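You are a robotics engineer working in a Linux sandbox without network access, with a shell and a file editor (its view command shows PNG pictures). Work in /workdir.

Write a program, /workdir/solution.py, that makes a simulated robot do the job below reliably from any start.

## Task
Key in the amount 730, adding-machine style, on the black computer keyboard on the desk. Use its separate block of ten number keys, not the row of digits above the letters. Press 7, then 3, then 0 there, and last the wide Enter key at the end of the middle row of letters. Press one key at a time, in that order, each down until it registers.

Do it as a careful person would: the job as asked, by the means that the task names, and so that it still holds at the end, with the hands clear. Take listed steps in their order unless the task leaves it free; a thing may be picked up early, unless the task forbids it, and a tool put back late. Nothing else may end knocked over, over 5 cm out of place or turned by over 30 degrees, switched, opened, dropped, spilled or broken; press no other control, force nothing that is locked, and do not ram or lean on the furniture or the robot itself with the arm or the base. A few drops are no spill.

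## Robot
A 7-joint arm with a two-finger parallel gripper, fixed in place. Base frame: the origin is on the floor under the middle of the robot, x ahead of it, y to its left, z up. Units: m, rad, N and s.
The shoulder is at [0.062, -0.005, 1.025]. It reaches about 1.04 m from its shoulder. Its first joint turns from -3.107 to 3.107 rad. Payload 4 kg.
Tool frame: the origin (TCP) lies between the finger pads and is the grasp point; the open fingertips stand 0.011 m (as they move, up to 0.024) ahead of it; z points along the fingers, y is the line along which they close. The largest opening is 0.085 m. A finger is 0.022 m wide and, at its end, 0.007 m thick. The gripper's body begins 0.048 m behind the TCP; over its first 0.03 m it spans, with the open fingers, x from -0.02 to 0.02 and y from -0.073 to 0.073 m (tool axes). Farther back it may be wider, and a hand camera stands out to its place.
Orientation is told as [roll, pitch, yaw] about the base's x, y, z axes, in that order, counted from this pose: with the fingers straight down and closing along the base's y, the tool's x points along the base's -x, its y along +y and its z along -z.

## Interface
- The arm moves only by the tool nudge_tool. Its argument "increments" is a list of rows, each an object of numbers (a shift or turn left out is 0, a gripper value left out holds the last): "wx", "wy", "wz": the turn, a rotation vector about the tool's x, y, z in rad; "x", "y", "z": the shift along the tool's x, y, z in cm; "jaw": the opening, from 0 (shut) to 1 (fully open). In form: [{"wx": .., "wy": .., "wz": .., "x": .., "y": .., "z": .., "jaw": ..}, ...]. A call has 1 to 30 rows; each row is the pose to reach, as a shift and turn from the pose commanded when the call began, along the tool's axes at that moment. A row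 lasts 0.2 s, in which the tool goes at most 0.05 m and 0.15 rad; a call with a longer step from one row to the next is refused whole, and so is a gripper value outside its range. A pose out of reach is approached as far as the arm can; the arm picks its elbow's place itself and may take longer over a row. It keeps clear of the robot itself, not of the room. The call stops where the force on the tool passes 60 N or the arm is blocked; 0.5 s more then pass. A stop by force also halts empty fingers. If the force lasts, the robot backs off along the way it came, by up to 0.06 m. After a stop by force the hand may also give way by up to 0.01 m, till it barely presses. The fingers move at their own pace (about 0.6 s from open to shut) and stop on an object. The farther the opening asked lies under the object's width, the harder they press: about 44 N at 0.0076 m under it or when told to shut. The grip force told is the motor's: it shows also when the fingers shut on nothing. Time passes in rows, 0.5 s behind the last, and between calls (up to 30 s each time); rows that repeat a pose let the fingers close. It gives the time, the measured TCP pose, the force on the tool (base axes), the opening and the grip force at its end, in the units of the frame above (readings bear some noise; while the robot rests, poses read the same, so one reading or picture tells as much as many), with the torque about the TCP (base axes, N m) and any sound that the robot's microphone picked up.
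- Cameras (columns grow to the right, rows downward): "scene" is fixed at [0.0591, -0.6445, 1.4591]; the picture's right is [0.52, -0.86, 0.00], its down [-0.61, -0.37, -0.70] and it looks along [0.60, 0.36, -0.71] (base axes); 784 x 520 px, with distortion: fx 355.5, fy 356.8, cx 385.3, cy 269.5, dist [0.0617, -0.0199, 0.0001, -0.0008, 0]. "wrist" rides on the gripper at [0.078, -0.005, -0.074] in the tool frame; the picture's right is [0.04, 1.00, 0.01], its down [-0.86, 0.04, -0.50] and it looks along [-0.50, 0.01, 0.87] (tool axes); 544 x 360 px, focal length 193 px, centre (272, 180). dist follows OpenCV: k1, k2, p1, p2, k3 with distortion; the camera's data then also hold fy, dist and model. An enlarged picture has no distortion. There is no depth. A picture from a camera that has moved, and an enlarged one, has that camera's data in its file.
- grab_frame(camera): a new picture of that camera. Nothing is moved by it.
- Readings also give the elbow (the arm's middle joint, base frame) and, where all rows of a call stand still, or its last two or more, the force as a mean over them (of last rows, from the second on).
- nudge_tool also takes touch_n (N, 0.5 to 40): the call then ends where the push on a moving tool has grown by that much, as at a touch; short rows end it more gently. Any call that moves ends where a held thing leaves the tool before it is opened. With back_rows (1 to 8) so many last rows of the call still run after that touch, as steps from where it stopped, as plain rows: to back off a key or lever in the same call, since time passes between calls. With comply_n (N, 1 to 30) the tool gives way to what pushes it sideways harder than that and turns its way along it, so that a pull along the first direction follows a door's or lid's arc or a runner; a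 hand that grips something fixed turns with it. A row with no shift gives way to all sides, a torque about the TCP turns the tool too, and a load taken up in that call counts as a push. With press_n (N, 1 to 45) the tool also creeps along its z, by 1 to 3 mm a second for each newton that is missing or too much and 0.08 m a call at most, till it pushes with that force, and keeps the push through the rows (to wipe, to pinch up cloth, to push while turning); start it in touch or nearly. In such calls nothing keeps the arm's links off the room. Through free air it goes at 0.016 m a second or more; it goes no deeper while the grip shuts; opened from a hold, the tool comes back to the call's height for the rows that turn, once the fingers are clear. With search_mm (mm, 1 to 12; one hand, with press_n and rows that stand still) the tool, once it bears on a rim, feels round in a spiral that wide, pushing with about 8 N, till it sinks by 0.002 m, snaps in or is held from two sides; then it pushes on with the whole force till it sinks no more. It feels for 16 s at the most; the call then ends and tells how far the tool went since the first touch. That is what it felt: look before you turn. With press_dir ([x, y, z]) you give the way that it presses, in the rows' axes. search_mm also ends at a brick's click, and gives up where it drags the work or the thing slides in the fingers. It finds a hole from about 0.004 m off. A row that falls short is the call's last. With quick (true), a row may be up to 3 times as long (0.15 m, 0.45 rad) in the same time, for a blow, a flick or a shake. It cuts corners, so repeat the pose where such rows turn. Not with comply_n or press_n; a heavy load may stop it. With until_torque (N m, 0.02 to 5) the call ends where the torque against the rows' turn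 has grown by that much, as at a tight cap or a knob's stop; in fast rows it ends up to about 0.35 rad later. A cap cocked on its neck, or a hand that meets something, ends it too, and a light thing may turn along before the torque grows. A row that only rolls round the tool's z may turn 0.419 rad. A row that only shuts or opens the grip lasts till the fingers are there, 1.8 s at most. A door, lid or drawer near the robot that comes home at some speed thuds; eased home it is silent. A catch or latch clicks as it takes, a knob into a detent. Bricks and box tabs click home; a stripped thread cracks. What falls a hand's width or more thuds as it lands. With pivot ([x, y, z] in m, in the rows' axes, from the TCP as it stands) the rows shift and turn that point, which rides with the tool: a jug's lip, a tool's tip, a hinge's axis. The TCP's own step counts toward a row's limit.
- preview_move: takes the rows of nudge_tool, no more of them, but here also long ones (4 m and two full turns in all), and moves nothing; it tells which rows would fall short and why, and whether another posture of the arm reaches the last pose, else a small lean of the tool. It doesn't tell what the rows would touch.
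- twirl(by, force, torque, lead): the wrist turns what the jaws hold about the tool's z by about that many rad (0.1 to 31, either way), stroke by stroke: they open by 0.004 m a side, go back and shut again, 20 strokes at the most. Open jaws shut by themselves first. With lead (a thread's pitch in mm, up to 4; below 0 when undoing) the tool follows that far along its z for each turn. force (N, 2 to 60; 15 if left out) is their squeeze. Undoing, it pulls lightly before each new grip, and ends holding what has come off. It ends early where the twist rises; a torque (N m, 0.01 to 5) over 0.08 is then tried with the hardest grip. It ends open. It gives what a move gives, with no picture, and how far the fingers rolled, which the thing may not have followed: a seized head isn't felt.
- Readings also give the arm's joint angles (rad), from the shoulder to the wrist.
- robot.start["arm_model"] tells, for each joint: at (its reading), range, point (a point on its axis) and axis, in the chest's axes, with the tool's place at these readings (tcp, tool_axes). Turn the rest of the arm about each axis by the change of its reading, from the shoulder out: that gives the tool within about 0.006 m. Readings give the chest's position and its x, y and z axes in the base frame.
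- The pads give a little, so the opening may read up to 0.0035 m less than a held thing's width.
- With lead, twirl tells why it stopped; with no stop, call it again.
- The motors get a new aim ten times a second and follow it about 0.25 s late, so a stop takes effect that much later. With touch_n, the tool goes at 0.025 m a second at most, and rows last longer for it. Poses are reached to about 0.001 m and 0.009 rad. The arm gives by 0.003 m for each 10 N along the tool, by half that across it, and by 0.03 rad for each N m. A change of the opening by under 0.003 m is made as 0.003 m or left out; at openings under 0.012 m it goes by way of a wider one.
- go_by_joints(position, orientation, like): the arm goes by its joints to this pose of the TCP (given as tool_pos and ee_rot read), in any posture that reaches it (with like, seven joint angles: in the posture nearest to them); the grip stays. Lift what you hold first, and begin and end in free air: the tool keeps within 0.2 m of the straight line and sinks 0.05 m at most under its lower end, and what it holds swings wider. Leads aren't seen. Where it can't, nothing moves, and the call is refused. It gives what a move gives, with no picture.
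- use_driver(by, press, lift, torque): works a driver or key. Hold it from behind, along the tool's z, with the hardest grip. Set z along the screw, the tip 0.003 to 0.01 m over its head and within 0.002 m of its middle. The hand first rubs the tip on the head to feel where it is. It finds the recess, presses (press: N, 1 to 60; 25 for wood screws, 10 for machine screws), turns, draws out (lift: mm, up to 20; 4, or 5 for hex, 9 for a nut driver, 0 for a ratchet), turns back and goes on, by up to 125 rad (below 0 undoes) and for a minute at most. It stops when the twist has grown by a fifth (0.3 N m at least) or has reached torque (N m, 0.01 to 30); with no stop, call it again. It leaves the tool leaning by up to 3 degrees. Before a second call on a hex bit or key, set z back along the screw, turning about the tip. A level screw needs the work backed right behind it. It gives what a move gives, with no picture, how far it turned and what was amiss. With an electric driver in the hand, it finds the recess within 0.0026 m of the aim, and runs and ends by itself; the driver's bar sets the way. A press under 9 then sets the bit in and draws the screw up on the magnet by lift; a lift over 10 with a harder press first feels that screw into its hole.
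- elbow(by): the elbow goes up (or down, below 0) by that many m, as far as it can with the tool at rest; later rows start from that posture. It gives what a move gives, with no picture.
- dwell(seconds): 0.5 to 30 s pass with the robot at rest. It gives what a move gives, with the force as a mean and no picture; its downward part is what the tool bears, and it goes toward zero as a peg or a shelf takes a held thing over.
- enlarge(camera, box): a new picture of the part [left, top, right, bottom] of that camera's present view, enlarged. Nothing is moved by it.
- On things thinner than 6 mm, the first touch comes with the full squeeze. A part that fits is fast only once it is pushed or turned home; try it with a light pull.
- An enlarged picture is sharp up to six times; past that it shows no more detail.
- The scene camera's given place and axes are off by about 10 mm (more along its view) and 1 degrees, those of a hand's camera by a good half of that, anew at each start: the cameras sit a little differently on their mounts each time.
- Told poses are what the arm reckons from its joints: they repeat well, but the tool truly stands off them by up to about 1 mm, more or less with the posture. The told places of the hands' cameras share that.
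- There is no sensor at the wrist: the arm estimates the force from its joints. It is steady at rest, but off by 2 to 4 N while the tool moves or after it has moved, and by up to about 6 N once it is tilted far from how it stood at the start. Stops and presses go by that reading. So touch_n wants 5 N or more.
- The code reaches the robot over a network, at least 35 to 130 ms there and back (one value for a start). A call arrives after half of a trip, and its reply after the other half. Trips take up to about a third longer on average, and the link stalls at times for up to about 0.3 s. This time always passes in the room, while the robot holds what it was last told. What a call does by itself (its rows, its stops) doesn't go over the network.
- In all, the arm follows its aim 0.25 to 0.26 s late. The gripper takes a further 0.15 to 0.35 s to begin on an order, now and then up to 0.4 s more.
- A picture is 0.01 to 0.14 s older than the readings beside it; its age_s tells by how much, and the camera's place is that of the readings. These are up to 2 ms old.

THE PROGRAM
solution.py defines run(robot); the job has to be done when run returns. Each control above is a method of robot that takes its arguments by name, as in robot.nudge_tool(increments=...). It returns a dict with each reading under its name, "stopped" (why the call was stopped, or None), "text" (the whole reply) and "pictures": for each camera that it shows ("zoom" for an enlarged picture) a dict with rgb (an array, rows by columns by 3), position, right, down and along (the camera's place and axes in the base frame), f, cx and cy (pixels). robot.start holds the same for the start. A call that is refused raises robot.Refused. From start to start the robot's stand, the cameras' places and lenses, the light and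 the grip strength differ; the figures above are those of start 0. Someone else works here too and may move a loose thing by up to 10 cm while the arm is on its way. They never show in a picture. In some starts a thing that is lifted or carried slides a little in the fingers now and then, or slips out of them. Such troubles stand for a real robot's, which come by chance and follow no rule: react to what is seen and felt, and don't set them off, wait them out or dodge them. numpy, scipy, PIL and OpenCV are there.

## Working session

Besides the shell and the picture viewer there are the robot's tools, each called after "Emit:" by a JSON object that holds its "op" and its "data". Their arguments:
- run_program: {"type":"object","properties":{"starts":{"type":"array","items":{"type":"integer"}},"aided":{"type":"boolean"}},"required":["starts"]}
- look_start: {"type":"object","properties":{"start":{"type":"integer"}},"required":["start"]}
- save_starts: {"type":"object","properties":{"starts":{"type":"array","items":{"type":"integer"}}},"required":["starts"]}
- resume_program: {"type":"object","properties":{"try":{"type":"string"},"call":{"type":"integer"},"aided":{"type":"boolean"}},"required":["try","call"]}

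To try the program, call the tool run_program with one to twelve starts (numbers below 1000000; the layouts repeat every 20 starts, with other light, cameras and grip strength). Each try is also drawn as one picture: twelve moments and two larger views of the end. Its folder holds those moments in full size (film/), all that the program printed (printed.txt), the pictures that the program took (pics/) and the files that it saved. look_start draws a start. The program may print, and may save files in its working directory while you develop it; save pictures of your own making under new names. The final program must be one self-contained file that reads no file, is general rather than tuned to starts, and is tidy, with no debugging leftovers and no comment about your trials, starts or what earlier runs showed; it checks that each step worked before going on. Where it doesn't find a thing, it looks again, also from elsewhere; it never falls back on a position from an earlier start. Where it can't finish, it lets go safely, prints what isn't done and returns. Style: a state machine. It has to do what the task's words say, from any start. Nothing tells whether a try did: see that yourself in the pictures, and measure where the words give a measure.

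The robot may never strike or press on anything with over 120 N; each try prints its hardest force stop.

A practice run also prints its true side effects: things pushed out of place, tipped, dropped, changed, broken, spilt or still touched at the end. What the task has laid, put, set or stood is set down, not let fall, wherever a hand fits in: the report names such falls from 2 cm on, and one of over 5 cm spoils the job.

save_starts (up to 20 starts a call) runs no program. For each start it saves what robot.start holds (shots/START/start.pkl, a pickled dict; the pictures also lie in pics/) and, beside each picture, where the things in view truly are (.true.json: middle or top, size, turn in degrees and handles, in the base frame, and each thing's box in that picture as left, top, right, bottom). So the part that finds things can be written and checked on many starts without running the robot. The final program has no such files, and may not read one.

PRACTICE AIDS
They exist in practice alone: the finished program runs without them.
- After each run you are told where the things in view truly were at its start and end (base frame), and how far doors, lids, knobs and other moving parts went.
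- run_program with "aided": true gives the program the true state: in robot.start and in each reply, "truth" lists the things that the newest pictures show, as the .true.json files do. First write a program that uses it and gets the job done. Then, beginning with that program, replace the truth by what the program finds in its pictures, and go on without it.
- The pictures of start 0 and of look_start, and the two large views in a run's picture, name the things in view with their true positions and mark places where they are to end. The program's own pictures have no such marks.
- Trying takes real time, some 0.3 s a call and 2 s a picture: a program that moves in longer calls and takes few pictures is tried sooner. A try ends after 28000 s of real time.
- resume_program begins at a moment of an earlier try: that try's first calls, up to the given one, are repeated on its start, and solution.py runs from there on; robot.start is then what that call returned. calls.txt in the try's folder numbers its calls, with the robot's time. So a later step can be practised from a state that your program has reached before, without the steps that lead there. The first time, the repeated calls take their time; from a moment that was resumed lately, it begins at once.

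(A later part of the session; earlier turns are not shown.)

Emit:
{"op": "run_program", "data": {"starts": [102,103,104,105,106,107,108,109,110,111,112,113]}}

```text
start 102: the program ran to its end; ended at 75 s after 44 calls; force stops 0; side effects: none; picture: runs/009_start102/film.png
truly, at the start (base frame, m): computer number pad 7 key middle [0.694, -0.183, 0.769], slid to -0.0 (shut 0.0, open 0.003); computer number pad 3 key middle [0.635, -0.185, 0.769], slid to -0.0 (shut 0.0, open 0.003); computer number pad 0 key middle [0.649, -0.14, 0.769], slid to -0.0 (shut 0.0, open 0.003); computer enter key middle [0.711, -0.106, 0.769], slid to -0.0 (shut 0.0, open 0.003); laptop lid middle [0.43, -0.109, 0.77], turned to -0.0 degrees (shut 0.0, open 112.0); laptop middle [0.432, -0.111, 0.758], turned -136.0 degrees; computer space key middle [0.761, 0.012, 0.769], slid to -0.0 (shut 0.0, open 0.003); computer m key middle [0.745, -0.04, 0.769], slid to -0.0 (shut 0.0, open 0.003); computer n key middle [0.759, -0.025, 0.769], slid to -0.0 (shut 0.0, open 0.003); computer number pad 1 key middle [0.664, -0.154, 0.769], slid to -0.0 (shut 0.0, open 0.003); computer l key middle [0.737, -0.079, 0.769], slid to -0.0 (shut 0.0, open 0.003); computer number pad 2 key middle [0.65, -0.169, 0.769], slid to -0.0 (shut 0.0, open 0.003); computer b key middle [0.773, -0.011, 0.769], slid to -0.0 (shut 0.0, open 0.003); computer k key middle [0.751, -0.064, 0.769], slid to -0.0 (shut 0.0, open 0.003); display cable plug middle [0.505, -0.215, 0.759], turned -136.0 degrees; computer keyboard middle [0.74, -0.071, 0.759], turned -134.0 degrees
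truly, at the end (base frame, m): computer number pad 7 key middle [0.694, -0.183, 0.769], slid to -0.0 (shut 0.0, open 0.003); computer number pad 3 key middle [0.635, -0.185, 0.769], slid to -0.0 (shut 0.0, open 0.003); computer number pad 0 key middle [0.649, -0.14, 0.769], slid to -0.0 (shut 0.0, open 0.003); computer enter key middle [0.711, -0.106, 0.769], slid to -0.0 (shut 0.0, open 0.003); laptop lid middle [0.43, -0.109, 0.77], turned to -0.0 degrees (shut 0.0, open 112.0); laptop middle [0.432, -0.111, 0.758], turned -136.0 degrees; display cable plug middle [0.505, -0.215, 0.759], turned -136.0 degrees; cream tube middle [0.474, -0.31, 0.845], turned -145.0 degrees; computer number pad 2 key middle [0.65, -0.169, 0.769], slid to -0.0 (shut 0.0, open 0.003); computer number pad 1 key middle [0.664, -0.154, 0.769], slid to -0.0 (shut 0.0, open 0.003); computer number pad 6 key middle [0.65, -0.199, 0.769], slid to -0.0 (shut 0.0, open 0.003); microphone lead plug middle [0.353, -0.286, 0.759], turned -136.0 degrees; computer number pad 5 key middle [0.665, -0.184, 0.769], slid to -0.0 (shut 0.0, open 0.003); computer number pad 4 key middle [0.679, -0.169, 0.769], slid to -0.0 (shut 0.0, open 0.003); cream tube cap middle [0.474, -0.31, 0.764], turned -145.0 degrees; computer number pad 9 key middle [0.665, -0.214, 0.769], slid to -0.0 (shut 0.0, open 0.003)
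truly, parts that move: computer number pad 7 key slides from 0 (shut) to 3 (open) mm: -0 at the start, -0 to -0 on the way, -0 at the end; computer number pad 3 key slides from 0 (shut) to 3 (open) mm: -0 at the start, -0 to -0 on the way, -0 at the end; computer number pad 0 key slides from 0 (shut) to 3 (open) mm: -0 at the start, -0 to -0 on the way, -0 at the end; computer enter key slides from 0 (shut) to 3 (open) mm: -0 at the start, -0 to -0 on the way, -0 at the end; laptop lid turns from 0 (shut) to 112 (open) degrees: -0 at the start, -0 to -0 on the way, -0 at the end; computer space key slides from 0 (shut) to 3 (open) mm: -0 at the start, -0 to -0 on the way, -0 at the end; computer m key slides from 0 (shut) to 3 (open) mm: -0 at the start, -0 to -0 on the way, -0 at the end; computer n key slides from 0 (shut) to 3 (open) mm: -0 at the start, -0 to -0 on the way, -0 at the end
fit [ 0.6943 -0.1843  0.7726] -133.48 1.0082 [-2.6 -4.   9.3 -2.2  0.2 -9.6] 0.52 [44, 31, 17, 15, 20, 23]
7 registered
3 registered
0 registered
Enter registered
Done: 730 and Enter are keyed in, and the hand is clear.

start 103: the program ran to its end; ended at 88 s after 44 calls; force stops 0; side effects: none; picture: runs/009_start103/film.png
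truly, at the start (base frame, m): computer number pad 7 key middle [0.697, -0.275, 0.761], slid to -0.0 (shut 0.0, open 0.003); computer number pad 3 key middle [0.638, -0.271, 0.761], slid to -0.0 (shut 0.0, open 0.003); computer number pad 0 key middle [0.656, -0.227, 0.761], slid to -0.0 (shut 0.0, open 0.003); computer enter key middle [0.721, -0.2, 0.761], slid to -0.0 (shut 0.0, open 0.003); cream tube middle [0.483, -0.383, 0.838], turned -159.0 degrees; microphone lead plug middle [0.346, -0.342, 0.75], turned -142.0 degrees; club pass middle [0.373, -0.462, 0.744], turned -131.0 degrees; monitor power key middle [0.537, -0.521, 0.876], slid to -0.0 (shut 0.0, open 0.003); library card middle [0.373, -0.47, 0.745], turned -113.0 degrees; cream tube cap middle [0.483, -0.383, 0.755], turned -159.0 degrees; microphone lead middle [0.405, -0.476, 0.747]; lid middle [0.437, -0.604, 0.855], turned -121.0 degrees; display cable plug middle [0.505, -0.288, 0.75], turned -142.0 degrees; laptop lid middle [0.441, -0.174, 0.762], turned to -0.0 degrees (shut 0.0, open 112.0); microphone middle [0.529, -0.591, 0.992], turned -140.0 degrees; vitamin bottle middle [0.437, -0.604, 0.802], turned -121.0 degrees
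truly, at the end (base frame, m): computer number pad 7 key middle [0.697, -0.275, 0.761], slid to -0.0 (shut 0.0, open 0.003); computer number pad 3 key middle [0.638, -0.271, 0.761], slid to -0.0 (shut 0.0, open 0.003); computer number pad 0 key middle [0.656, -0.227, 0.761], slid to -0.0 (shut 0.0, open 0.003); computer enter key middle [0.721, -0.2, 0.761], slid to -0.0 (shut 0.0, open 0.003); laptop lid middle [0.441, -0.174, 0.762], turned to -0.0 degrees (shut 0.0, open 112.0); laptop middle [0.443, -0.177, 0.75], turned -142.0 degrees; display cable plug middle [0.505, -0.288, 0.75], turned -142.0 degrees
truly, parts that move: computer number pad 7 key slides from 0 (shut) to 3 (open) mm: -0 at the start, -0 to -0 on the way, -0 at the end; computer number pad 3 key slides from 0 (shut) to 3 (open) mm: -0 at the start, -0 to -0 on the way, -0 at the end; computer number pad 0 key slides from 0 (shut) to 3 (open) mm: -0 at the start, -0 to -0 on the way, -0 at the end; computer enter key slides from 0 (shut) to 3 (open) mm: -0 at the start, -0 to -0 on the way, -0 at the end; monitor power key slides from 0 (shut) to 3 (open) mm: -0 at the start, -0 to -0 on the way, -0 at the end; laptop lid turns from 0 (shut) to 112 (open) degrees: -0 at the start, -0 to -0 on the way, -0 at the end; computer p key slides from 0 (shut) to 3 (open) mm: -0 at the start, -0 to -0 on the way, -0 at the end; computer l key slides from 0 (shut) to 3 (open) mm: -0 at the start, -0 to -0 on the way, -0 at the end
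fit [ 0.6973 -0.2759  0.764 ] -139.68 1.0083 [  6.8   3.6 -10.6   8.1  -3.7  -5.8] 0.55 [46, 32, 16, 15, 22, 24]
7 registered
3 registered
0 registered
Enter registered
Done: 730 and Enter are keyed in, and the hand is clear.

start 104: the program ran to its end; ended at 94 s after 48 calls; force stops 0; side effects: none; picture: runs/009_start104/film.png
truly, at the start (base frame, m): computer number pad 7 key middle [0.725, -0.072, 0.765], slid to -0.0 (shut 0.0, open 0.003); computer number pad 3 key middle [0.666, -0.079, 0.765], slid to -0.0 (shut 0.0, open 0.003); computer number pad 0 key middle [0.675, -0.033, 0.765], slid to -0.0 (shut 0.0, open 0.003); computer enter key middle [0.733, 0.007, 0.765], slid to -0.0 (shut 0.0, open 0.003); cream tube middle [0.533, -0.218, 0.838], turned -157.0 degrees; microphone lead plug middle [0.395, -0.208, 0.754], turned -130.0 degrees; cream tube cap middle [0.533, -0.218, 0.759], turned -157.0 degrees; monitor power key middle [0.618, -0.344, 0.88], slid to -0.0 (shut 0.0, open 0.003); display cable plug middle [0.54, -0.123, 0.754], turned -130.0 degrees; microphone lead middle [0.491, -0.314, 0.751]; club pass middle [0.446, -0.321, 0.748], turned -119.0 degrees; library card middle [0.446, -0.328, 0.749], turned -101.0 degrees; laptop lid middle [0.454, -0.025, 0.766], turned to -0.0 degrees (shut 0.0, open 112.0); laptop middle [0.456, -0.027, 0.754], turned -130.0 degrees; lid middle [0.537, -0.446, 0.868], turned -109.0 degrees; computer mouse middle [0.644, -0.302, 0.766], turned 40.0 degrees
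truly, at the end (base frame, m): computer number pad 7 key middle [0.725, -0.072, 0.765], slid to -0.0 (shut 0.0, open 0.003); computer number pad 3 key middle [0.666, -0.079, 0.765], slid to -0.0 (shut 0.0, open 0.003); computer number pad 0 key middle [0.675, -0.033, 0.765], slid to -0.0 (shut 0.0, open 0.003); computer enter key middle [0.733, 0.007, 0.765], slid to -0.0 (shut 0.0, open 0.003); laptop lid middle [0.454, -0.025, 0.766], turned to -0.0 degrees (shut 0.0, open 112.0); laptop middle [0.456, -0.027, 0.754], turned -130.0 degrees; cream tube middle [0.533, -0.218, 0.838], turned -157.0 degrees; display cable plug middle [0.54, -0.123, 0.754], turned -130.0 degrees; microphone lead plug middle [0.395, -0.208, 0.754], turned -130.0 degrees; cream tube cap middle [0.533, -0.218, 0.759], turned -157.0 degrees; computer number pad 2 key middle [0.679, -0.062, 0.765], slid to -0.0 (shut 0.0, open 0.003); computer number pad 1 key middle [0.692, -0.046, 0.765], slid to -0.0 (shut 0.0, open 0.003); computer number pad 6 key middle [0.682, -0.092, 0.765], slid to -0.0 (shut 0.0, open 0.003); computer number pad 5 key middle [0.695, -0.075, 0.765], slid to -0.0 (shut 0.0, open 0.003); computer number pad 4 key middle [0.708, -0.059, 0.765], slid to -0.0 (shut 0.0, open 0.003); computer number pad 9 key middle [0.699, -0.105, 0.765], slid to -0.0 (shut 0.0, open 0.003)
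truly, parts that move: computer number pad 7 key slides from 0 (shut) to 3 (open) mm: -0 at the start, -0 to -0 on the way, -0 at the end; computer number pad 3 key slides from 0 (shut) to 3 (open) mm: -0 at the start, -0 to -0 on the way, -0 at the end; computer number pad 0 key slides from 0 (shut) to 3 (open) mm: -0 at the start, -0 to -0 on the way, -0 at the end; computer enter key slides from 0 (shut) to 3 (open) mm: -0 at the start, -0 to -0 on the way, -0 at the end; monitor power key slides from 0 (shut) to 3 (open) mm: -0 at the start, -0 to -0 on the way, -0 at the end; laptop lid turns from 0 (shut) to 112 (open) degrees: -0 at the start, -0 to -0 on the way, -0 at the end; computer number pad 2 key slides from 0 (shut) to 3 (open) mm: -0 at the start, -0 to -0 on the way, -0 at the end; computer number pad 1 key slides from 0 (shut) to 3 (open) mm: -0 at the start, -0 to -0 on the way, -0 at the end
fit [ 0.7257 -0.072   0.7671] -127.45 1.0098 [  1.8   7.1   4.   -6.3  -7.5 -16.2] 0.52 [43, 31, 15, 15, 20, 24]
7 registered
3 registered
0 registered
Enter registered
Done: 730 and Enter are keyed in, and the hand is clear.

start 105: the program ran to its end; ended at 88 s after 44 calls; force stops 0; side effects: none; picture: runs/009_start105/film.png
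truly, at the start (base frame, m): computer number pad 7 key middle [0.727, -0.166, 0.763], slid to -0.0 (shut 0.0, open 0.003); computer number pad 3 key middle [0.668, -0.169, 0.763], slid to -0.0 (shut 0.0, open 0.003); computer number pad 0 key middle [0.68, -0.124, 0.763], slid to -0.0 (shut 0.0, open 0.003); computer enter key middle [0.74, -0.087, 0.763], slid to -0.0 (shut 0.0, open 0.003); cream tube middle [0.532, -0.321, 0.84], turned -117.0 degrees; microphone lead plug middle [0.391, -0.283, 0.753], turned -133.0 degrees; club pass middle [0.435, -0.398, 0.747], turned -122.0 degrees; cream tube cap middle [0.532, -0.321, 0.758], turned -117.0 degrees; library card middle [0.435, -0.405, 0.748], turned -104.0 degrees; microphone lead middle [0.491, -0.389, 0.75]; display cable plug middle [0.54, -0.206, 0.753], turned -133.0 degrees; monitor power key middle [0.605, -0.431, 0.878], slid to -0.0 (shut 0.0, open 0.003); laptop lid middle [0.46, -0.103, 0.765], turned to -0.0 degrees (shut 0.0, open 112.0); laptop middle [0.462, -0.105, 0.753], turned -133.0 degrees; lid middle [0.519, -0.528, 0.866], turned -112.0 degrees; vitamin bottle middle [0.519, -0.528, 0.809], turned -112.0 degrees
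truly, at the end (base frame, m): computer number pad 7 key middle [0.727, -0.166, 0.763], slid to -0.0 (shut 0.0, open 0.003); computer number pad 3 key middle [0.668, -0.169, 0.763], slid to -0.0 (shut 0.0, open 0.003); computer number pad 0 key middle [0.68, -0.124, 0.763], slid to -0.0 (shut 0.0, open 0.003); computer enter key middle [0.74, -0.087, 0.763], slid to -0.0 (shut 0.0, open 0.003); laptop lid middle [0.46, -0.103, 0.765], turned to -0.0 degrees (shut 0.0, open 112.0); laptop middle [0.462, -0.105, 0.753], turned -133.0 degrees; display cable plug middle [0.54, -0.206, 0.753], turned -133.0 degrees; cream tube middle [0.532, -0.321, 0.84], turned -117.0 degrees; microphone lead plug middle [0.391, -0.283, 0.753], turned -133.0 degrees; computer number pad 2 key middle [0.682, -0.154, 0.763], slid to -0.0 (shut 0.0, open 0.003); computer number pad 1 key middle [0.696, -0.138, 0.763], slid to -0.0 (shut 0.0, open 0.003); computer number pad 6 key middle [0.684, -0.183, 0.763], slid to -0.0 (shut 0.0, open 0.003); computer number pad 5 key middle [0.698, -0.167, 0.763], slid to -0.0 (shut 0.0, open 0.003); computer number pad 4 key middle [0.712, -0.152, 0.763], slid to -0.0 (shut 0.0, open 0.003)
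truly, parts that move: computer number pad 7 key slides from 0 (shut) to 3 (open) mm: -0 at the start, -0 to -0 on the way, -0 at the end; computer number pad 3 key slides from 0 (shut) to 3 (open) mm: -0 at the start, -0 to -0 on the way, -0 at the end; computer number pad 0 key slides from 0 (shut) to 3 (open) mm: -0 at the start, -0 to -0 on the way, -0 at the end; computer enter key slides from 0 (shut) to 3 (open) mm: -0 at the start, -0 to -0 on the way, -0 at the end; monitor power key slides from 0 (shut) to 3 (open) mm: -0 at the start, -0 to -0 on the way, -0 at the end; laptop lid turns from 0 (shut) to 112 (open) degrees: -0 at the start, -0 to -0 on the way, -0 at the end; computer number pad 2 key slides from 0 (shut) to 3 (open) mm: -0 at the start, -0 to -0 on the way, -0 at the end; computer number pad 1 key slides from 0 (shut) to 3 (open) mm: -0 at the start, -0 to -0 on the way, -0 at the end
fit [ 0.7284 -0.1659  0.7657] -130.7 1.0103 [ 6.5 -4.9 -2.   6.8 -8.1 -3.8] 0.56 [38, 25, 14, 12, 19, 18]
7 registered
3 registered
0 registered
Enter registered
Done: 730 and Enter are keyed in, and the hand is clear.

start 106: the program ran to its end; ended at 87 s after 44 calls; force stops 0; side effects: none; picture: runs/009_start106/film.png
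truly, at the start (base frame, m): computer number pad 7 key middle [0.708, -0.166, 0.762], slid to -0.0 (shut 0.0, open 0.003); computer number pad 3 key middle [0.648, -0.169, 0.762], slid to -0.0 (shut 0.0, open 0.003); computer number pad 0 key middle [0.661, -0.123, 0.762], slid to -0.0 (shut 0.0, open 0.003); computer enter key middle [0.721, -0.088, 0.762], slid to -0.0 (shut 0.0, open 0.003); laptop lid middle [0.441, -0.099, 0.763], turned to -0.0 degrees (shut 0.0, open 112.0); laptop middle [0.443, -0.101, 0.752], turned -134.0 degrees; cream tube middle [0.52, -0.3, 0.831], turned -141.0 degrees; display cable plug middle [0.52, -0.203, 0.752], turned -134.0 degrees; computer number pad 2 key middle [0.663, -0.153, 0.762], slid to -0.0 (shut 0.0, open 0.003); computer number pad 1 key middle [0.677, -0.137, 0.762], slid to -0.0 (shut 0.0, open 0.003); computer number pad 6 key middle [0.664, -0.183, 0.762], slid to -0.0 (shut 0.0, open 0.003); computer number pad 5 key middle [0.678, -0.167, 0.762], slid to -0.0 (shut 0.0, open 0.003); computer number pad 4 key middle [0.692, -0.151, 0.762], slid to -0.0 (shut 0.0, open 0.003); cream tube cap middle [0.52, -0.3, 0.756], turned -141.0 degrees; computer number pad 9 key middle [0.68, -0.197, 0.762], slid to -0.0 (shut 0.0, open 0.003); computer number pad 8 key middle [0.694, -0.181, 0.762], slid to -0.0 (shut 0.0, open 0.003)
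truly, at the end (base frame, m): computer number pad 7 key middle [0.708, -0.166, 0.762], slid to -0.0 (shut 0.0, open 0.003); computer number pad 3 key middle [0.648, -0.169, 0.762], slid to -0.0 (shut 0.0, open 0.003); computer number pad 0 key middle [0.661, -0.123, 0.762], slid to -0.0 (shut 0.0, open 0.003); computer enter key middle [0.721, -0.088, 0.762], slid to -0.0 (shut 0.0, open 0.003); laptop lid middle [0.441, -0.099, 0.763], turned to -0.0 degrees (shut 0.0, open 112.0); laptop middle [0.443, -0.101, 0.752], turned -134.0 degrees; display cable plug middle [0.52, -0.203, 0.752], turned -134.0 degrees; cream tube middle [0.52, -0.3, 0.831], turned -141.0 degrees; computer number pad 2 key middle [0.663, -0.153, 0.762], slid to -0.0 (shut 0.0, open 0.003); computer number pad 1 key middle [0.677, -0.137, 0.762], slid to -0.0 (shut 0.0, open 0.003); microphone lead plug middle [0.369, -0.278, 0.752], turned -134.0 degrees; computer number pad 6 key middle [0.664, -0.183, 0.762], slid to -0.0 (shut 0.0, open 0.003); computer number pad 5 key middle [0.678, -0.167, 0.762], slid to -0.0 (shut 0.0, open 0.003); computer number pad 4 key middle [0.692, -0.151, 0.762], slid to -0.0 (shut 0.0, open 0.003); cream tube cap middle [0.52, -0.3, 0.756], turned -141.0 degrees; computer number pad 9 key middle [0.68, -0.197, 0.762], slid to -0.0 (shut 0.0, open 0.003)
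truly, parts that move: computer number pad 7 key slides from 0 (shut) to 3 (open) mm: -0 at the start, -0 to -0 on the way, -0 at the end; computer number pad 3 key slides from 0 (shut) to 3 (open) mm: -0 at the start, -0 to -0 on the way, -0 at the end; computer number pad 0 key slides from 0 (shut) to 3 (open) mm: -0 at the start, -0 to -0 on the way, -0 at the end; computer enter key slides from 0 (shut) to 3 (open) mm: -0 at the start, -0 to -0 on the way, -0 at the end; laptop lid turns from 0 (shut) to 112 (open) degrees: -0 at the start, -0 to -0 on the way, -0 at the end; computer number pad 2 key slides from 0 (shut) to 3 (open) mm: -0 at the start, -0 to -0 on the way, -0 at the end; computer number pad 1 key slides from 0 (shut) to 3 (open) mm: -0 at the start, -0 to -0 on the way, -0 at the end; computer number pad 6 key slides from 0 (shut) to 3 (open) mm: -0 at the start, -0 to -0 on the way, -0 at the end
fit [ 0.7088 -0.1671  0.7649] -131.6 1.0138 [  5.5  -0.3   4.3  12.1 -13.6  -7.1] 0.52 [44, 30, 15, 15, 20, 22]
7 registered
3 registered
0 registered
Enter registered
Done: 730 and Enter are keyed in, and the hand is clear.

start 107: the program ran to its end; ended at 88 s after 46 calls; force stops 0; side effects: none; picture: runs/009_start107/film.png
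truly, at the start (base frame, m): computer number pad 7 key middle [0.746, -0.147, 0.753], slid to -0.0 (shut 0.0, open 0.003); computer number pad 3 key middle [0.687, -0.155, 0.753], slid to -0.0 (shut 0.0, open 0.003); computer number pad 0 key middle [0.696, -0.109, 0.753], slid to -0.0 (shut 0.0, open 0.003); computer enter key middle [0.754, -0.069, 0.753], slid to -0.0 (shut 0.0, open 0.003); microphone lead plug middle [0.417, -0.285, 0.743], turned -130.0 degrees; club pass middle [0.468, -0.397, 0.737], turned -119.0 degrees; library card middle [0.469, -0.404, 0.737], turned -101.0 degrees; cream tube middle [0.575, -0.321, 0.823], turned -116.0 degrees; lid middle [0.56, -0.522, 0.846], turned -109.0 degrees; microphone lead middle [0.502, -0.404, 0.74]; monitor power key middle [0.641, -0.42, 0.868], slid to -0.0 (shut 0.0, open 0.003); vitamin bottle middle [0.56, -0.522, 0.794], turned -109.0 degrees; cream tube cap middle [0.575, -0.321, 0.747], turned -116.0 degrees; microphone middle [0.647, -0.491, 0.984], turned -128.0 degrees; laptop lid middle [0.475, -0.101, 0.754], turned to -0.0 degrees (shut 0.0, open 112.0); display cable plug middle [0.561, -0.199, 0.743], turned -130.0 degrees
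truly, at the end (base frame, m): computer number pad 7 key middle [0.746, -0.147, 0.753], slid to -0.0 (shut 0.0, open 0.003); computer number pad 3 key middle [0.687, -0.155, 0.753], slid to -0.0 (shut 0.0, open 0.003); computer number pad 0 key middle [0.696, -0.109, 0.753], slid to -0.0 (shut 0.0, open 0.003); computer enter key middle [0.754, -0.069, 0.753], slid to -0.0 (shut 0.0, open 0.003); laptop lid middle [0.475, -0.101, 0.754], turned to -0.0 degrees (shut 0.0, open 112.0); laptop middle [0.477, -0.103, 0.743], turned -130.0 degrees; display cable plug middle [0.561, -0.199, 0.743], turned -130.0 degrees; microphone lead plug middle [0.417, -0.285, 0.743], turned -130.0 degrees; cream tube middle [0.575, -0.321, 0.823], turned -116.0 degrees; computer number pad 2 key middle [0.7, -0.138, 0.753], slid to -0.0 (shut 0.0, open 0.003); computer number pad 1 key middle [0.713, -0.122, 0.753], slid to -0.0 (shut 0.0, open 0.003)
truly, parts that move: computer number pad 7 key slides from 0 (shut) to 3 (open) mm: -0 at the start, -0 to -0 on the way, -0 at the end; computer number pad 3 key slides from 0 (shut) to 3 (open) mm: -0 at the start, -0 to -0 on the way, -0 at the end; computer number pad 0 key slides from 0 (shut) to 3 (open) mm: -0 at the start, -0 to -0 on the way, -0 at the end; computer enter key slides from 0 (shut) to 3 (open) mm: -0 at the start, -0 to -0 on the way, -0 at the end; monitor power key slides from 0 (shut) to 3 (open) mm: -0 at the start, -0 to -0 on the way, -0 at the end; laptop lid turns from 0 (shut) to 112 (open) degrees: -0 at the start, -0 to -0 on the way, -0 at the end; computer number pad 2 key slides from 0 (shut) to 3 (open) mm: -0 at the start, -0 to -0 on the way, -0 at the end; computer number pad 1 key slides from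 0 (shut) to 3 (open) mm: -0 at the start, -0 to -0 on the way, -0 at the end
fit [ 0.7467 -0.1477  0.7553] -127.2 1.0064 [ 2.3 -1.6  7.9 -6.7 -9.8 -5.2] 0.52 [44, 32, 15, 15, 20, 24]
7 registered
3 registered
0 registered
Enter registered
Done: 730 and Enter are keyed in, and the hand is clear.

start 108: the program ran to its end; ended at 90 s after 44 calls; force stops 0; side effects: none; picture: runs/009_start108/film.png
truly, at the start (base frame, m): computer number pad 7 key middle [0.722, -0.118, 0.755], slid to -0.0 (shut 0.0, open 0.003); computer number pad 3 key middle [0.663, -0.121, 0.755], slid to -0.0 (shut 0.0, open 0.003); computer number pad 0 key middle [0.676, -0.076, 0.755], slid to -0.0 (shut 0.0, open 0.003); computer enter key middle [0.737, -0.04, 0.755], slid to -0.0 (shut 0.0, open 0.003); cream tube middle [0.5, -0.256, 0.821], turned -159.0 degrees; monitor power key middle [0.595, -0.382, 0.87], slid to -0.0 (shut 0.0, open 0.003); display cable plug middle [0.534, -0.155, 0.745], turned -134.0 degrees; cream tube cap middle [0.5, -0.256, 0.749], turned -159.0 degrees; laptop lid middle [0.456, -0.051, 0.756], turned to -0.0 degrees (shut 0.0, open 112.0); monitor screen middle [0.823, -0.198, 1.049], turned to 8.0 degrees (shut -4.0, open 14.0); laptop middle [0.458, -0.053, 0.745], turned -134.0 degrees; microphone lead plug middle [0.384, -0.229, 0.745], turned -134.0 degrees; computer number pad 6 key middle [0.679, -0.135, 0.755], slid to -0.0 (shut 0.0, open 0.003); computer number pad 2 key middle [0.677, -0.105, 0.755], slid to -0.0 (shut 0.0, open 0.003); computer number pad 9 key middle [0.694, -0.149, 0.755], slid to -0.0 (shut 0.0, open 0.003); computer number pad 5 key middle [0.693, -0.12, 0.755], slid to -0.0 (shut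 0.0, open 0.003)
truly, at the end (base frame, m): computer number pad 7 key middle [0.722, -0.118, 0.755], slid to -0.0 (shut 0.0, open 0.003); computer number pad 3 key middle [0.663, -0.121, 0.755], slid to -0.0 (shut 0.0, open 0.003); computer number pad 0 key middle [0.676, -0.076, 0.755], slid to -0.0 (shut 0.0, open 0.003); computer enter key middle [0.737, -0.04, 0.755], slid to -0.0 (shut 0.0, open 0.003); laptop lid middle [0.456, -0.051, 0.756], turned to -0.0 degrees (shut 0.0, open 112.0); laptop middle [0.458, -0.053, 0.745], turned -134.0 degrees; cream tube middle [0.5, -0.256, 0.821], turned -159.0 degrees; display cable plug middle [0.534, -0.155, 0.745], turned -134.0 degrees; microphone lead plug middle [0.384, -0.229, 0.745], turned -134.0 degrees; cream tube cap middle [0.5, -0.256, 0.749], turned -159.0 degrees; computer number pad 2 key middle [0.677, -0.105, 0.755], slid to -0.0 (shut 0.0, open 0.003); computer number pad 1 key middle [0.691, -0.09, 0.755], slid to -0.0 (shut 0.0, open 0.003); computer number pad 6 key middle [0.679, -0.135, 0.755], slid to -0.0 (shut 0.0, open 0.003); computer number pad 5 key middle [0.693, -0.12, 0.755], slid to -0.0 (shut 0.0, open 0.003); computer number pad 4 key middle [0.707, -0.104, 0.755], slid to -0.0 (shut 0.0, open 0.003); computer number pad 9 key middle [0.694, -0.149, 0.755], slid to -0.0 (shut 0.0, open 0.003)
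truly, parts that move: computer number pad 7 key slides from 0 (shut) to 3 (open) mm: -0 at the start, -0 to -0 on the way, -0 at the end; computer number pad 3 key slides from 0 (shut) to 3 (open) mm: -0 at the start, -0 to -0 on the way, -0 at the end; computer number pad 0 key slides from 0 (shut) to 3 (open) mm: -0 at the start, -0 to -0 on the way, -0 at the end; computer enter key slides from 0 (shut) to 3 (open) mm: -0 at the start, -0 to -0 on the way, -0 at the end; monitor power key slides from 0 (shut) to 3 (open) mm: -0 at the start, -0 to -0 on the way, -0 at the end; laptop lid turns from 0 (shut) to 112 (open) degrees: -0 at the start, -0 to -0 on the way, -0 at the end; monitor screen turns from -4 (shut) to 14 (open) degrees: 8 at the start, 8 to 8 on the way, 8 at the end; computer number pad 6 key slides from 0 (shut) to 3 (open) mm: -0 at the start, -0 to -0 on the way, -0 at the end
fit [ 0.7227 -0.1191  0.7583] -131.92 1.0077 [ -0.8  -3.9  -3.   -6.8  -6.8 -10.8] 0.52 [46, 36, 19, 17, 24, 27]
7 registered
3 registered
0 registered
Enter registered
Done: 730 and Enter are keyed in, and the hand is clear.

start 109: the program ran to its end; ended at 78 s after 44 calls; force stops 0; side effects: none; picture: runs/009_start109/film.png
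truly, at the start (base frame, m): computer number pad 7 key middle [0.707, -0.201, 0.752], slid to -0.0 (shut 0.0, open 0.003); computer number pad 3 key middle [0.648, -0.202, 0.752], slid to -0.0 (shut 0.0, open 0.003); computer number pad 0 key middle [0.662, -0.157, 0.752], slid to -0.0 (shut 0.0, open 0.003); computer enter key middle [0.724, -0.123, 0.752], slid to -0.0 (shut 0.0, open 0.003); laptop lid middle [0.443, -0.126, 0.754], turned to -0.0 degrees (shut 0.0, open 112.0); laptop middle [0.445, -0.128, 0.742], turned -136.0 degrees; computer space key middle [0.775, -0.006, 0.752], slid to -0.0 (shut 0.0, open 0.003); computer m key middle [0.759, -0.057, 0.752], slid to -0.0 (shut 0.0, open 0.003); computer n key middle [0.772, -0.043, 0.752], slid to -0.0 (shut 0.0, open 0.003); computer b key middle [0.786, -0.028, 0.752], slid to -0.0 (shut 0.0, open 0.003); computer l key middle [0.75, -0.096, 0.752], slid to -0.0 (shut 0.0, open 0.003); computer number pad 1 key middle [0.677, -0.172, 0.752], slid to -0.0 (shut 0.0, open 0.003); display cable plug middle [0.518, -0.232, 0.742], turned -136.0 degrees; computer k key middle [0.764, -0.082, 0.752], slid to -0.0 (shut 0.0, open 0.003); computer keyboard middle [0.753, -0.089, 0.743], turned -134.0 degrees; computer number pad 2 key middle [0.663, -0.187, 0.752], slid to -0.0 (shut 0.0, open 0.003)
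truly, at the end (base frame, m): computer number pad 7 key middle [0.707, -0.201, 0.752], slid to -0.0 (shut 0.0, open 0.003); computer number pad 3 key middle [0.648, -0.202, 0.752], slid to -0.0 (shut 0.0, open 0.003); computer number pad 0 key middle [0.662, -0.157, 0.752], slid to -0.0 (shut 0.0, open 0.003); computer enter key middle [0.724, -0.123, 0.752], slid to -0.0 (shut 0.0, open 0.003); laptop lid middle [0.443, -0.126, 0.754], turned to -0.0 degrees (shut 0.0, open 112.0); laptop middle [0.445, -0.128, 0.742], turned -136.0 degrees; display cable plug middle [0.518, -0.232, 0.742], turned -136.0 degrees; cream tube middle [0.497, -0.34, 0.827], turned -141.0 degrees; computer number pad 2 key middle [0.663, -0.187, 0.752], slid to -0.0 (shut 0.0, open 0.003); computer number pad 1 key middle [0.677, -0.172, 0.752], slid to -0.0 (shut 0.0, open 0.003); microphone lead plug middle [0.366, -0.302, 0.742], turned -136.0 degrees; computer number pad 6 key middle [0.663, -0.216, 0.752], slid to -0.0 (shut 0.0, open 0.003); computer number pad 5 key middle [0.678, -0.201, 0.752], slid to -0.0 (shut 0.0, open 0.003)
truly, parts that move: computer number pad 7 key slides from 0 (shut) to 3 (open) mm: -0 at the start, -0 to -0 on the way, -0 at the end; computer number pad 3 key slides from 0 (shut) to 3 (open) mm: -0 at the start, -0 to -0 on the way, -0 at the end; computer number pad 0 key slides from 0 (shut) to 3 (open) mm: -0 at the start, -0 to -0 on the way, -0 at the end; computer enter key slides from 0 (shut) to 3 (open) mm: -0 at the start, -0 to -0 on the way, -0 at the end; laptop lid turns from 0 (shut) to 112 (open) degrees: -0 at the start, -0 to -0 on the way, -0 at the end; computer space key slides from 0 (shut) to 3 (open) mm: -0 at the start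, -0 to -0 on the way, -0 at the end; computer m key slides from 0 (shut) to 3 (open) mm: -0 at the start, -0 to -0 on the way, -0 at the end; computer n key slides from 0 (shut) to 3 (open) mm: -0 at the start, -0 to -0 on the way, -0 at the end
fit [ 0.7072 -0.2011  0.7554] -133.7 1.0037 [ 6.8 -4.  -6.5 12.2 -4.3 -5.5] 0.53 [46, 32, 15, 13, 21, 24]
7 registered
3 registered
0 registered
Enter registered
Done: 730 and Enter are keyed in, and the hand is clear.

start 110: the program ran to its end; ended at 89 s after 44 calls; force stops 0; side effects: none; picture: runs/009_start110/film.png
truly, at the start (base frame, m): computer number pad 7 key middle [0.694, -0.227, 0.753], slid to -0.0 (shut 0.0, open 0.003); computer number pad 3 key middle [0.634, -0.226, 0.753], slid to -0.0 (shut 0.0, open 0.003); computer number pad 0 key middle [0.65, -0.182, 0.753], slid to -0.0 (shut 0.0, open 0.003); computer enter key middle [0.713, -0.151, 0.753], slid to -0.0 (shut 0.0, open 0.003); cream tube middle [0.473, -0.343, 0.823], turned -103.0 degrees; microphone lead plug middle [0.349, -0.317, 0.743], turned -138.0 degrees; club pass middle [0.383, -0.435, 0.736], turned -127.0 degrees; library card middle [0.383, -0.443, 0.737], turned -109.0 degrees; microphone lead middle [0.434, -0.433, 0.739]; lid middle [0.456, -0.572, 0.853], turned -117.0 degrees; cream tube cap middle [0.473, -0.343, 0.747], turned -103.0 degrees; monitor power key middle [0.55, -0.482, 0.868], slid to -0.0 (shut 0.0, open 0.003); vitamin bottle middle [0.456, -0.572, 0.798], turned -117.0 degrees; display cable plug middle [0.504, -0.252, 0.743], turned -138.0 degrees; microphone middle [0.547, -0.553, 0.984], turned -137.0 degrees; laptop lid middle [0.432, -0.143, 0.754], turned to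 -0.0 degrees (shut 0.0, open 112.0)
truly, at the end (base frame, m): computer number pad 7 key middle [0.694, -0.227, 0.753], slid to -0.0 (shut 0.0, open 0.003); computer number pad 3 key middle [0.634, -0.226, 0.753], slid to -0.0 (shut 0.0, open 0.003); computer number pad 0 key middle [0.65, -0.182, 0.753], slid to -0.0 (shut 0.0, open 0.003); computer enter key middle [0.713, -0.151, 0.753], slid to -0.0 (shut 0.0, open 0.003); laptop lid middle [0.432, -0.143, 0.754], turned to -0.0 degrees (shut 0.0, open 112.0); laptop middle [0.434, -0.145, 0.742], turned -138.0 degrees; display cable plug middle [0.504, -0.252, 0.743], turned -138.0 degrees; cream tube middle [0.473, -0.343, 0.823], turned -103.0 degrees; computer number pad 2 key middle [0.649, -0.212, 0.753], slid to -0.0 (shut 0.0, open 0.003); computer number pad 1 key middle [0.665, -0.197, 0.753], slid to -0.0 (shut 0.0, open 0.003)
truly, parts that move: computer number pad 7 key slides from 0 (shut) to 3 (open) mm: -0 at the start, -0 to -0 on the way, -0 at the end; computer number pad 3 key slides from 0 (shut) to 3 (open) mm: -0 at the start, -0 to -0 on the way, -0 at the end; computer number pad 0 key slides from 0 (shut) to 3 (open) mm: -0 at the start, -0 to -0 on the way, -0 at the end; computer enter key slides from 0 (shut) to 3 (open) mm: -0 at the start, -0 to -0 on the way, -0 at the end; monitor power key slides from 0 (shut) to 3 (open) mm: -0 at the start, -0 to -0 on the way, -0 at the end; laptop lid turns from 0 (shut) to 112 (open) degrees: -0 at the start, -0 to -0 on the way, -0 at the end; computer number pad 2 key slides from 0 (shut) to 3 (open) mm: -0 at the start, -0 to -0 on the way, -0 at the end; computer number pad 1 key slides from 0 (shut) to 3 (open) mm: -0 at the start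, -0 to -0 on the way, -0 at the end
fit [ 0.693  -0.2273  0.756 ] -135.91 1.007 [-3.3 -2.8 -6.4  5.5  1.6  7.2] 0.5 [46, 36, 18, 15, 23, 25]
7 registered
3 registered
0 registered
Enter registered
Done: 730 and Enter are keyed in, and the hand is clear.

start 111: the program ran to its end; ended at 89 s after 44 calls; force stops 0; side effects: none; picture: runs/009_start111/film.png
truly, at the start (base frame, m): computer number pad 7 key middle [0.764, -0.108, 0.763], slid to -0.0 (shut 0.0, open 0.003); computer number pad 3 key middle [0.704, -0.113, 0.763], slid to -0.0 (shut 0.0, open 0.003); computer number pad 0 key middle [0.716, -0.067, 0.763], slid to -0.0 (shut 0.0, open 0.003); computer enter key middle [0.775, -0.03, 0.763], slid to -0.0 (shut 0.0, open 0.003); laptop lid middle [0.495, -0.05, 0.764], turned to -0.0 degrees (shut 0.0, open 112.0); laptop middle [0.498, -0.052, 0.752], turned -132.0 degrees; display cable plug middle [0.577, -0.151, 0.753], turned -132.0 degrees; cream tube middle [0.576, -0.265, 0.835], turned -116.0 degrees; computer number pad 2 key middle [0.718, -0.097, 0.763], slid to -0.0 (shut 0.0, open 0.003); computer number pad 1 key middle [0.732, -0.081, 0.763], slid to -0.0 (shut 0.0, open 0.003); computer number pad 6 key middle [0.72, -0.127, 0.763], slid to -0.0 (shut 0.0, open 0.003); computer number pad 5 key middle [0.734, -0.111, 0.763], slid to -0.0 (shut 0.0, open 0.003); computer number pad 4 key middle [0.748, -0.095, 0.763], slid to -0.0 (shut 0.0, open 0.003); computer number pad 9 key middle [0.736, -0.14, 0.763], slid to -0.0 (shut 0.0, open 0.003); computer number pad 8 key middle [0.75, -0.124, 0.763], slid to -0.0 (shut 0.0, open 0.003); microphone lead plug middle [0.429, -0.231, 0.753], turned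 -132.0 degrees
truly, at the end (base frame, m): computer number pad 7 key middle [0.764, -0.108, 0.763], slid to -0.0 (shut 0.0, open 0.003); computer number pad 3 key middle [0.704, -0.113, 0.763], slid to -0.0 (shut 0.0, open 0.003); computer number pad 0 key middle [0.716, -0.067, 0.763], slid to -0.0 (shut 0.0, open 0.003); computer enter key middle [0.775, -0.03, 0.763], slid to -0.0 (shut 0.0, open 0.003); laptop lid middle [0.495, -0.05, 0.764], turned to -0.0 degrees (shut 0.0, open 112.0); laptop middle [0.498, -0.052, 0.752], turned -132.0 degrees; display cable plug middle [0.577, -0.151, 0.753], turned -132.0 degrees; microphone lead plug middle [0.429, -0.231, 0.753], turned -132.0 degrees; cream tube middle [0.576, -0.265, 0.835], turned -116.0 degrees; computer number pad 2 key middle [0.718, -0.097, 0.763], slid to -0.0 (shut 0.0, open 0.003); cream tube cap middle [0.576, -0.265, 0.757], turned -116.0 degrees; computer number pad 1 key middle [0.732, -0.081, 0.763], slid to -0.0 (shut 0.0, open 0.003); computer number pad 6 key middle [0.72, -0.127, 0.763], slid to -0.0 (shut 0.0, open 0.003); computer number pad 5 key middle [0.734, -0.111, 0.763], slid to -0.0 (shut 0.0, open 0.003)
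truly, parts that move: computer number pad 7 key slides from 0 (shut) to 3 (open) mm: -0 at the start, -0 to -0 on the way, -0 at the end; computer number pad 3 key slides from 0 (shut) to 3 (open) mm: -0 at the start, -0 to -0 on the way, -0 at the end; computer number pad 0 key slides from 0 (shut) to 3 (open) mm: -0 at the start, -0 to -0 on the way, -0 at the end; computer enter key slides from 0 (shut) to 3 (open) mm: -0 at the start, -0 to -0 on the way, -0 at the end; laptop lid turns from 0 (shut) to 112 (open) degrees: -0 at the start, -0 to -0 on the way, -0 at the end; computer number pad 2 key slides from 0 (shut) to 3 (open) mm: -0 at the start, -0 to -0 on the way, -0 at the end; computer number pad 1 key slides from 0 (shut) to 3 (open) mm: -0 at the start, -0 to -0 on the way, -0 at the end; computer number pad 6 key slides from 0 (shut) to 3 (open) mm: -0 at the start, -0 to -0 on the way, -0 at the end
fit [ 0.7635 -0.1085  0.7653] -130.06 1.0031 [-0.7 -1.5  0.2  6.5  5.5  1.1] 0.5 [38, 26, 15, 13, 19, 18]
7 registered
3 registered
0 registered
Enter registered
Done: 730 and Enter are keyed in, and the hand is clear.

start 112: the program ran to its end; ended at 88 s after 44 calls; force stops 0; side effects: none; picture: runs/009_start112/film.png
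truly, at the start (base frame, m): computer number pad 7 key middle [0.714, -0.195, 0.761], slid to -0.0 (shut 0.0, open 0.003); computer number pad 3 key middle [0.654, -0.192, 0.761], slid to -0.0 (shut 0.0, open 0.003); computer number pad 0 key middle [0.672, -0.149, 0.761], slid to -0.0 (shut 0.0, open 0.003); computer enter key middle [0.735, -0.119, 0.761], slid to -0.0 (shut 0.0, open 0.003); lid middle [0.465, -0.532, 0.866], turned -119.0 degrees; library card middle [0.396, -0.4, 0.745], turned -111.0 degrees; club pass middle [0.397, -0.393, 0.744], turned -129.0 degrees; cream tube middle [0.511, -0.361, 0.826], turned -105.0 degrees; monitor power key middle [0.562, -0.446, 0.876], slid to -0.0 (shut 0.0, open 0.003); microphone lead plug middle [0.366, -0.274, 0.75], turned -140.0 degrees; microphone lead middle [0.43, -0.404, 0.747]; vitamin bottle middle [0.465, -0.532, 0.808], turned -119.0 degrees; microphone middle [0.556, -0.516, 0.992], turned -139.0 degrees; cream tube cap middle [0.511, -0.361, 0.754], turned -105.0 degrees; display cable plug middle [0.523, -0.214, 0.75], turned -140.0 degrees; computer mouse middle [0.598, -0.403, 0.762], turned -9.0 degrees
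truly, at the end (base frame, m): computer number pad 7 key middle [0.714, -0.195, 0.761], slid to -0.0 (shut 0.0, open 0.003); computer number pad 3 key middle [0.654, -0.192, 0.761], slid to -0.0 (shut 0.0, open 0.003); computer number pad 0 key middle [0.672, -0.149, 0.761], slid to -0.0 (shut 0.0, open 0.003); computer enter key middle [0.735, -0.119, 0.761], slid to -0.0 (shut 0.0, open 0.003); laptop lid middle [0.455, -0.103, 0.762], turned to -0.0 degrees (shut 0.0, open 112.0); laptop middle [0.457, -0.105, 0.75], turned -140.0 degrees; display cable plug middle [0.523, -0.214, 0.75], turned -140.0 degrees; microphone lead plug middle [0.366, -0.274, 0.75], turned -140.0 degrees; computer number pad 2 key middle [0.67, -0.178, 0.761], slid to -0.0 (shut 0.0, open 0.003); computer number pad 1 key middle [0.686, -0.164, 0.761], slid to -0.0 (shut 0.0, open 0.003); computer number pad 6 key middle [0.669, -0.208, 0.761], slid to -0.0 (shut 0.0, open 0.003); cream tube middle [0.511, -0.361, 0.826], turned -105.0 degrees; computer number pad 5 key middle [0.684, -0.194, 0.761], slid to -0.0 (shut 0.0, open 0.003); computer number pad 4 key middle [0.7, -0.18, 0.761], slid to -0.0 (shut 0.0, open 0.003)
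truly, parts that move: computer number pad 7 key slides from 0 (shut) to 3 (open) mm: -0 at the start, -0 to -0 on the way, -0 at the end; computer number pad 3 key slides from 0 (shut) to 3 (open) mm: -0 at the start, -0 to -0 on the way, -0 at the end; computer number pad 0 key slides from 0 (shut) to 3 (open) mm: -0 at the start, -0 to -0 on the way, -0 at the end; computer enter key slides from 0 (shut) to 3 (open) mm: -0 at the start, -0 to -0 on the way, -0 at the end; monitor power key slides from 0 (shut) to 3 (open) mm: -0 at the start, -0 to -0 on the way, -0 at the end; laptop lid turns from 0 (shut) to 112 (open) degrees: -0 at the start, -0 to -0 on the way, -0 at the end; computer number pad 2 key slides from 0 (shut) to 3 (open) mm: -0 at the start, -0 to -0 on the way, -0 at the end; computer number pad 1 key slides from 0 (shut) to 3 (open) mm: -0 at the start, -0 to -0 on the way, -0 at the end
fit [ 0.7138 -0.1952  0.7627] -137.46 1.0106 [  4.4  -0.2   4.8  -4.1 -15.2  -1.9] 0.49 [42, 31, 15, 15, 18]
7 registered
3 registered
0 registered
Enter registered
Done: 730 and Enter are keyed in, and the hand is clear.

start 113: the program ran to its end; ended at 93 s after 46 calls; force stops 0; side effects: none; picture: runs/009_start113/film.png
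truly, at the start (base frame, m): computer number pad 7 key middle [0.707, -0.232, 0.759], slid to -0.0 (shut 0.0, open 0.003); computer number pad 3 key middle [0.648, -0.227, 0.759], slid to -0.0 (shut 0.0, open 0.003); computer number pad 0 key middle [0.666, -0.184, 0.759], slid to -0.0 (shut 0.0, open 0.003); computer enter key middle [0.731, -0.157, 0.759], slid to -0.0 (shut 0.0, open 0.003); microphone lead plug middle [0.356, -0.297, 0.748], turned -142.0 degrees; library card middle [0.382, -0.425, 0.743], turned -113.0 degrees; club pass middle [0.382, -0.418, 0.742], turned -131.0 degrees; cream tube middle [0.467, -0.346, 0.828], turned -113.0 degrees; lid middle [0.446, -0.56, 0.864], turned -121.0 degrees; microphone lead middle [0.434, -0.417, 0.745]; vitamin bottle middle [0.446, -0.56, 0.806], turned -121.0 degrees; cream tube cap middle [0.467, -0.346, 0.752], turned -113.0 degrees; monitor power key middle [0.546, -0.477, 0.874], slid to -0.0 (shut 0.0, open 0.003); microphone middle [0.538, -0.547, 0.99], turned -141.0 degrees; display cable plug middle [0.515, -0.244, 0.748], turned -142.0 degrees; laptop lid middle [0.452, -0.13, 0.76], turned to -0.0 degrees (shut 0.0, open 112.0)
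truly, at the end (base frame, m): computer number pad 7 key middle [0.707, -0.232, 0.759], slid to -0.0 (shut 0.0, open 0.003); computer number pad 3 key middle [0.648, -0.227, 0.759], slid to -0.0 (shut 0.0, open 0.003); computer number pad 0 key middle [0.666, -0.184, 0.759], slid to -0.0 (shut 0.0, open 0.003); computer enter key middle [0.731, -0.157, 0.759], slid to -0.0 (shut 0.0, open 0.003); laptop lid middle [0.452, -0.13, 0.76], turned to -0.0 degrees (shut 0.0, open 112.0); laptop middle [0.454, -0.132, 0.748], turned -142.0 degrees; display cable plug middle [0.515, -0.244, 0.748], turned -142.0 degrees; cream tube middle [0.467, -0.346, 0.828], turned -113.0 degrees; microphone lead plug middle [0.356, -0.297, 0.748], turned -142.0 degrees; computer number pad 2 key middle [0.664, -0.214, 0.759], slid to -0.0 (shut 0.0, open 0.003); computer number pad 1 key middle [0.68, -0.2, 0.759], slid to -0.0 (shut 0.0, open 0.003)
truly, parts that move: computer number pad 7 key slides from 0 (shut) to 3 (open) mm: -0 at the start, -0 to -0 on the way, -0 at the end; computer number pad 3 key slides from 0 (shut) to 3 (open) mm: -0 at the start, -0 to -0 on the way, -0 at the end; computer number pad 0 key slides from 0 (shut) to 3 (open) mm: -0 at the start, -0 to -0 on the way, -0 at the end; computer enter key slides from 0 (shut) to 3 (open) mm: -0 at the start, -0 to -0 on the way, -0 at the end; monitor power key slides from 0 (shut) to 3 (open) mm: -0 at the start, -0 to -0 on the way, -0 at the end; laptop lid turns from 0 (shut) to 112 (open) degrees: -0 at the start, -0 to -0 on the way, -0 at the end; computer number pad 2 key slides from 0 (shut) to 3 (open) mm: -0 at the start, -0 to -0 on the way, -0 at the end; computer number pad 1 key slides from 0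 (shut) to 3 (open) mm: -0 at the start, -0 to -0 on the way, -0 at the end
fit [ 0.7075 -0.2325  0.7611] -139.32 1.0066 [-3.1  7.   3.4  9.7  4.4 -9.4] 0.45 [37, 12, 12, 15, 18]
7 registered
3 registered
0 registered
Enter registered
Done: 730 and Enter are keyed in, and the hand is clear.
```

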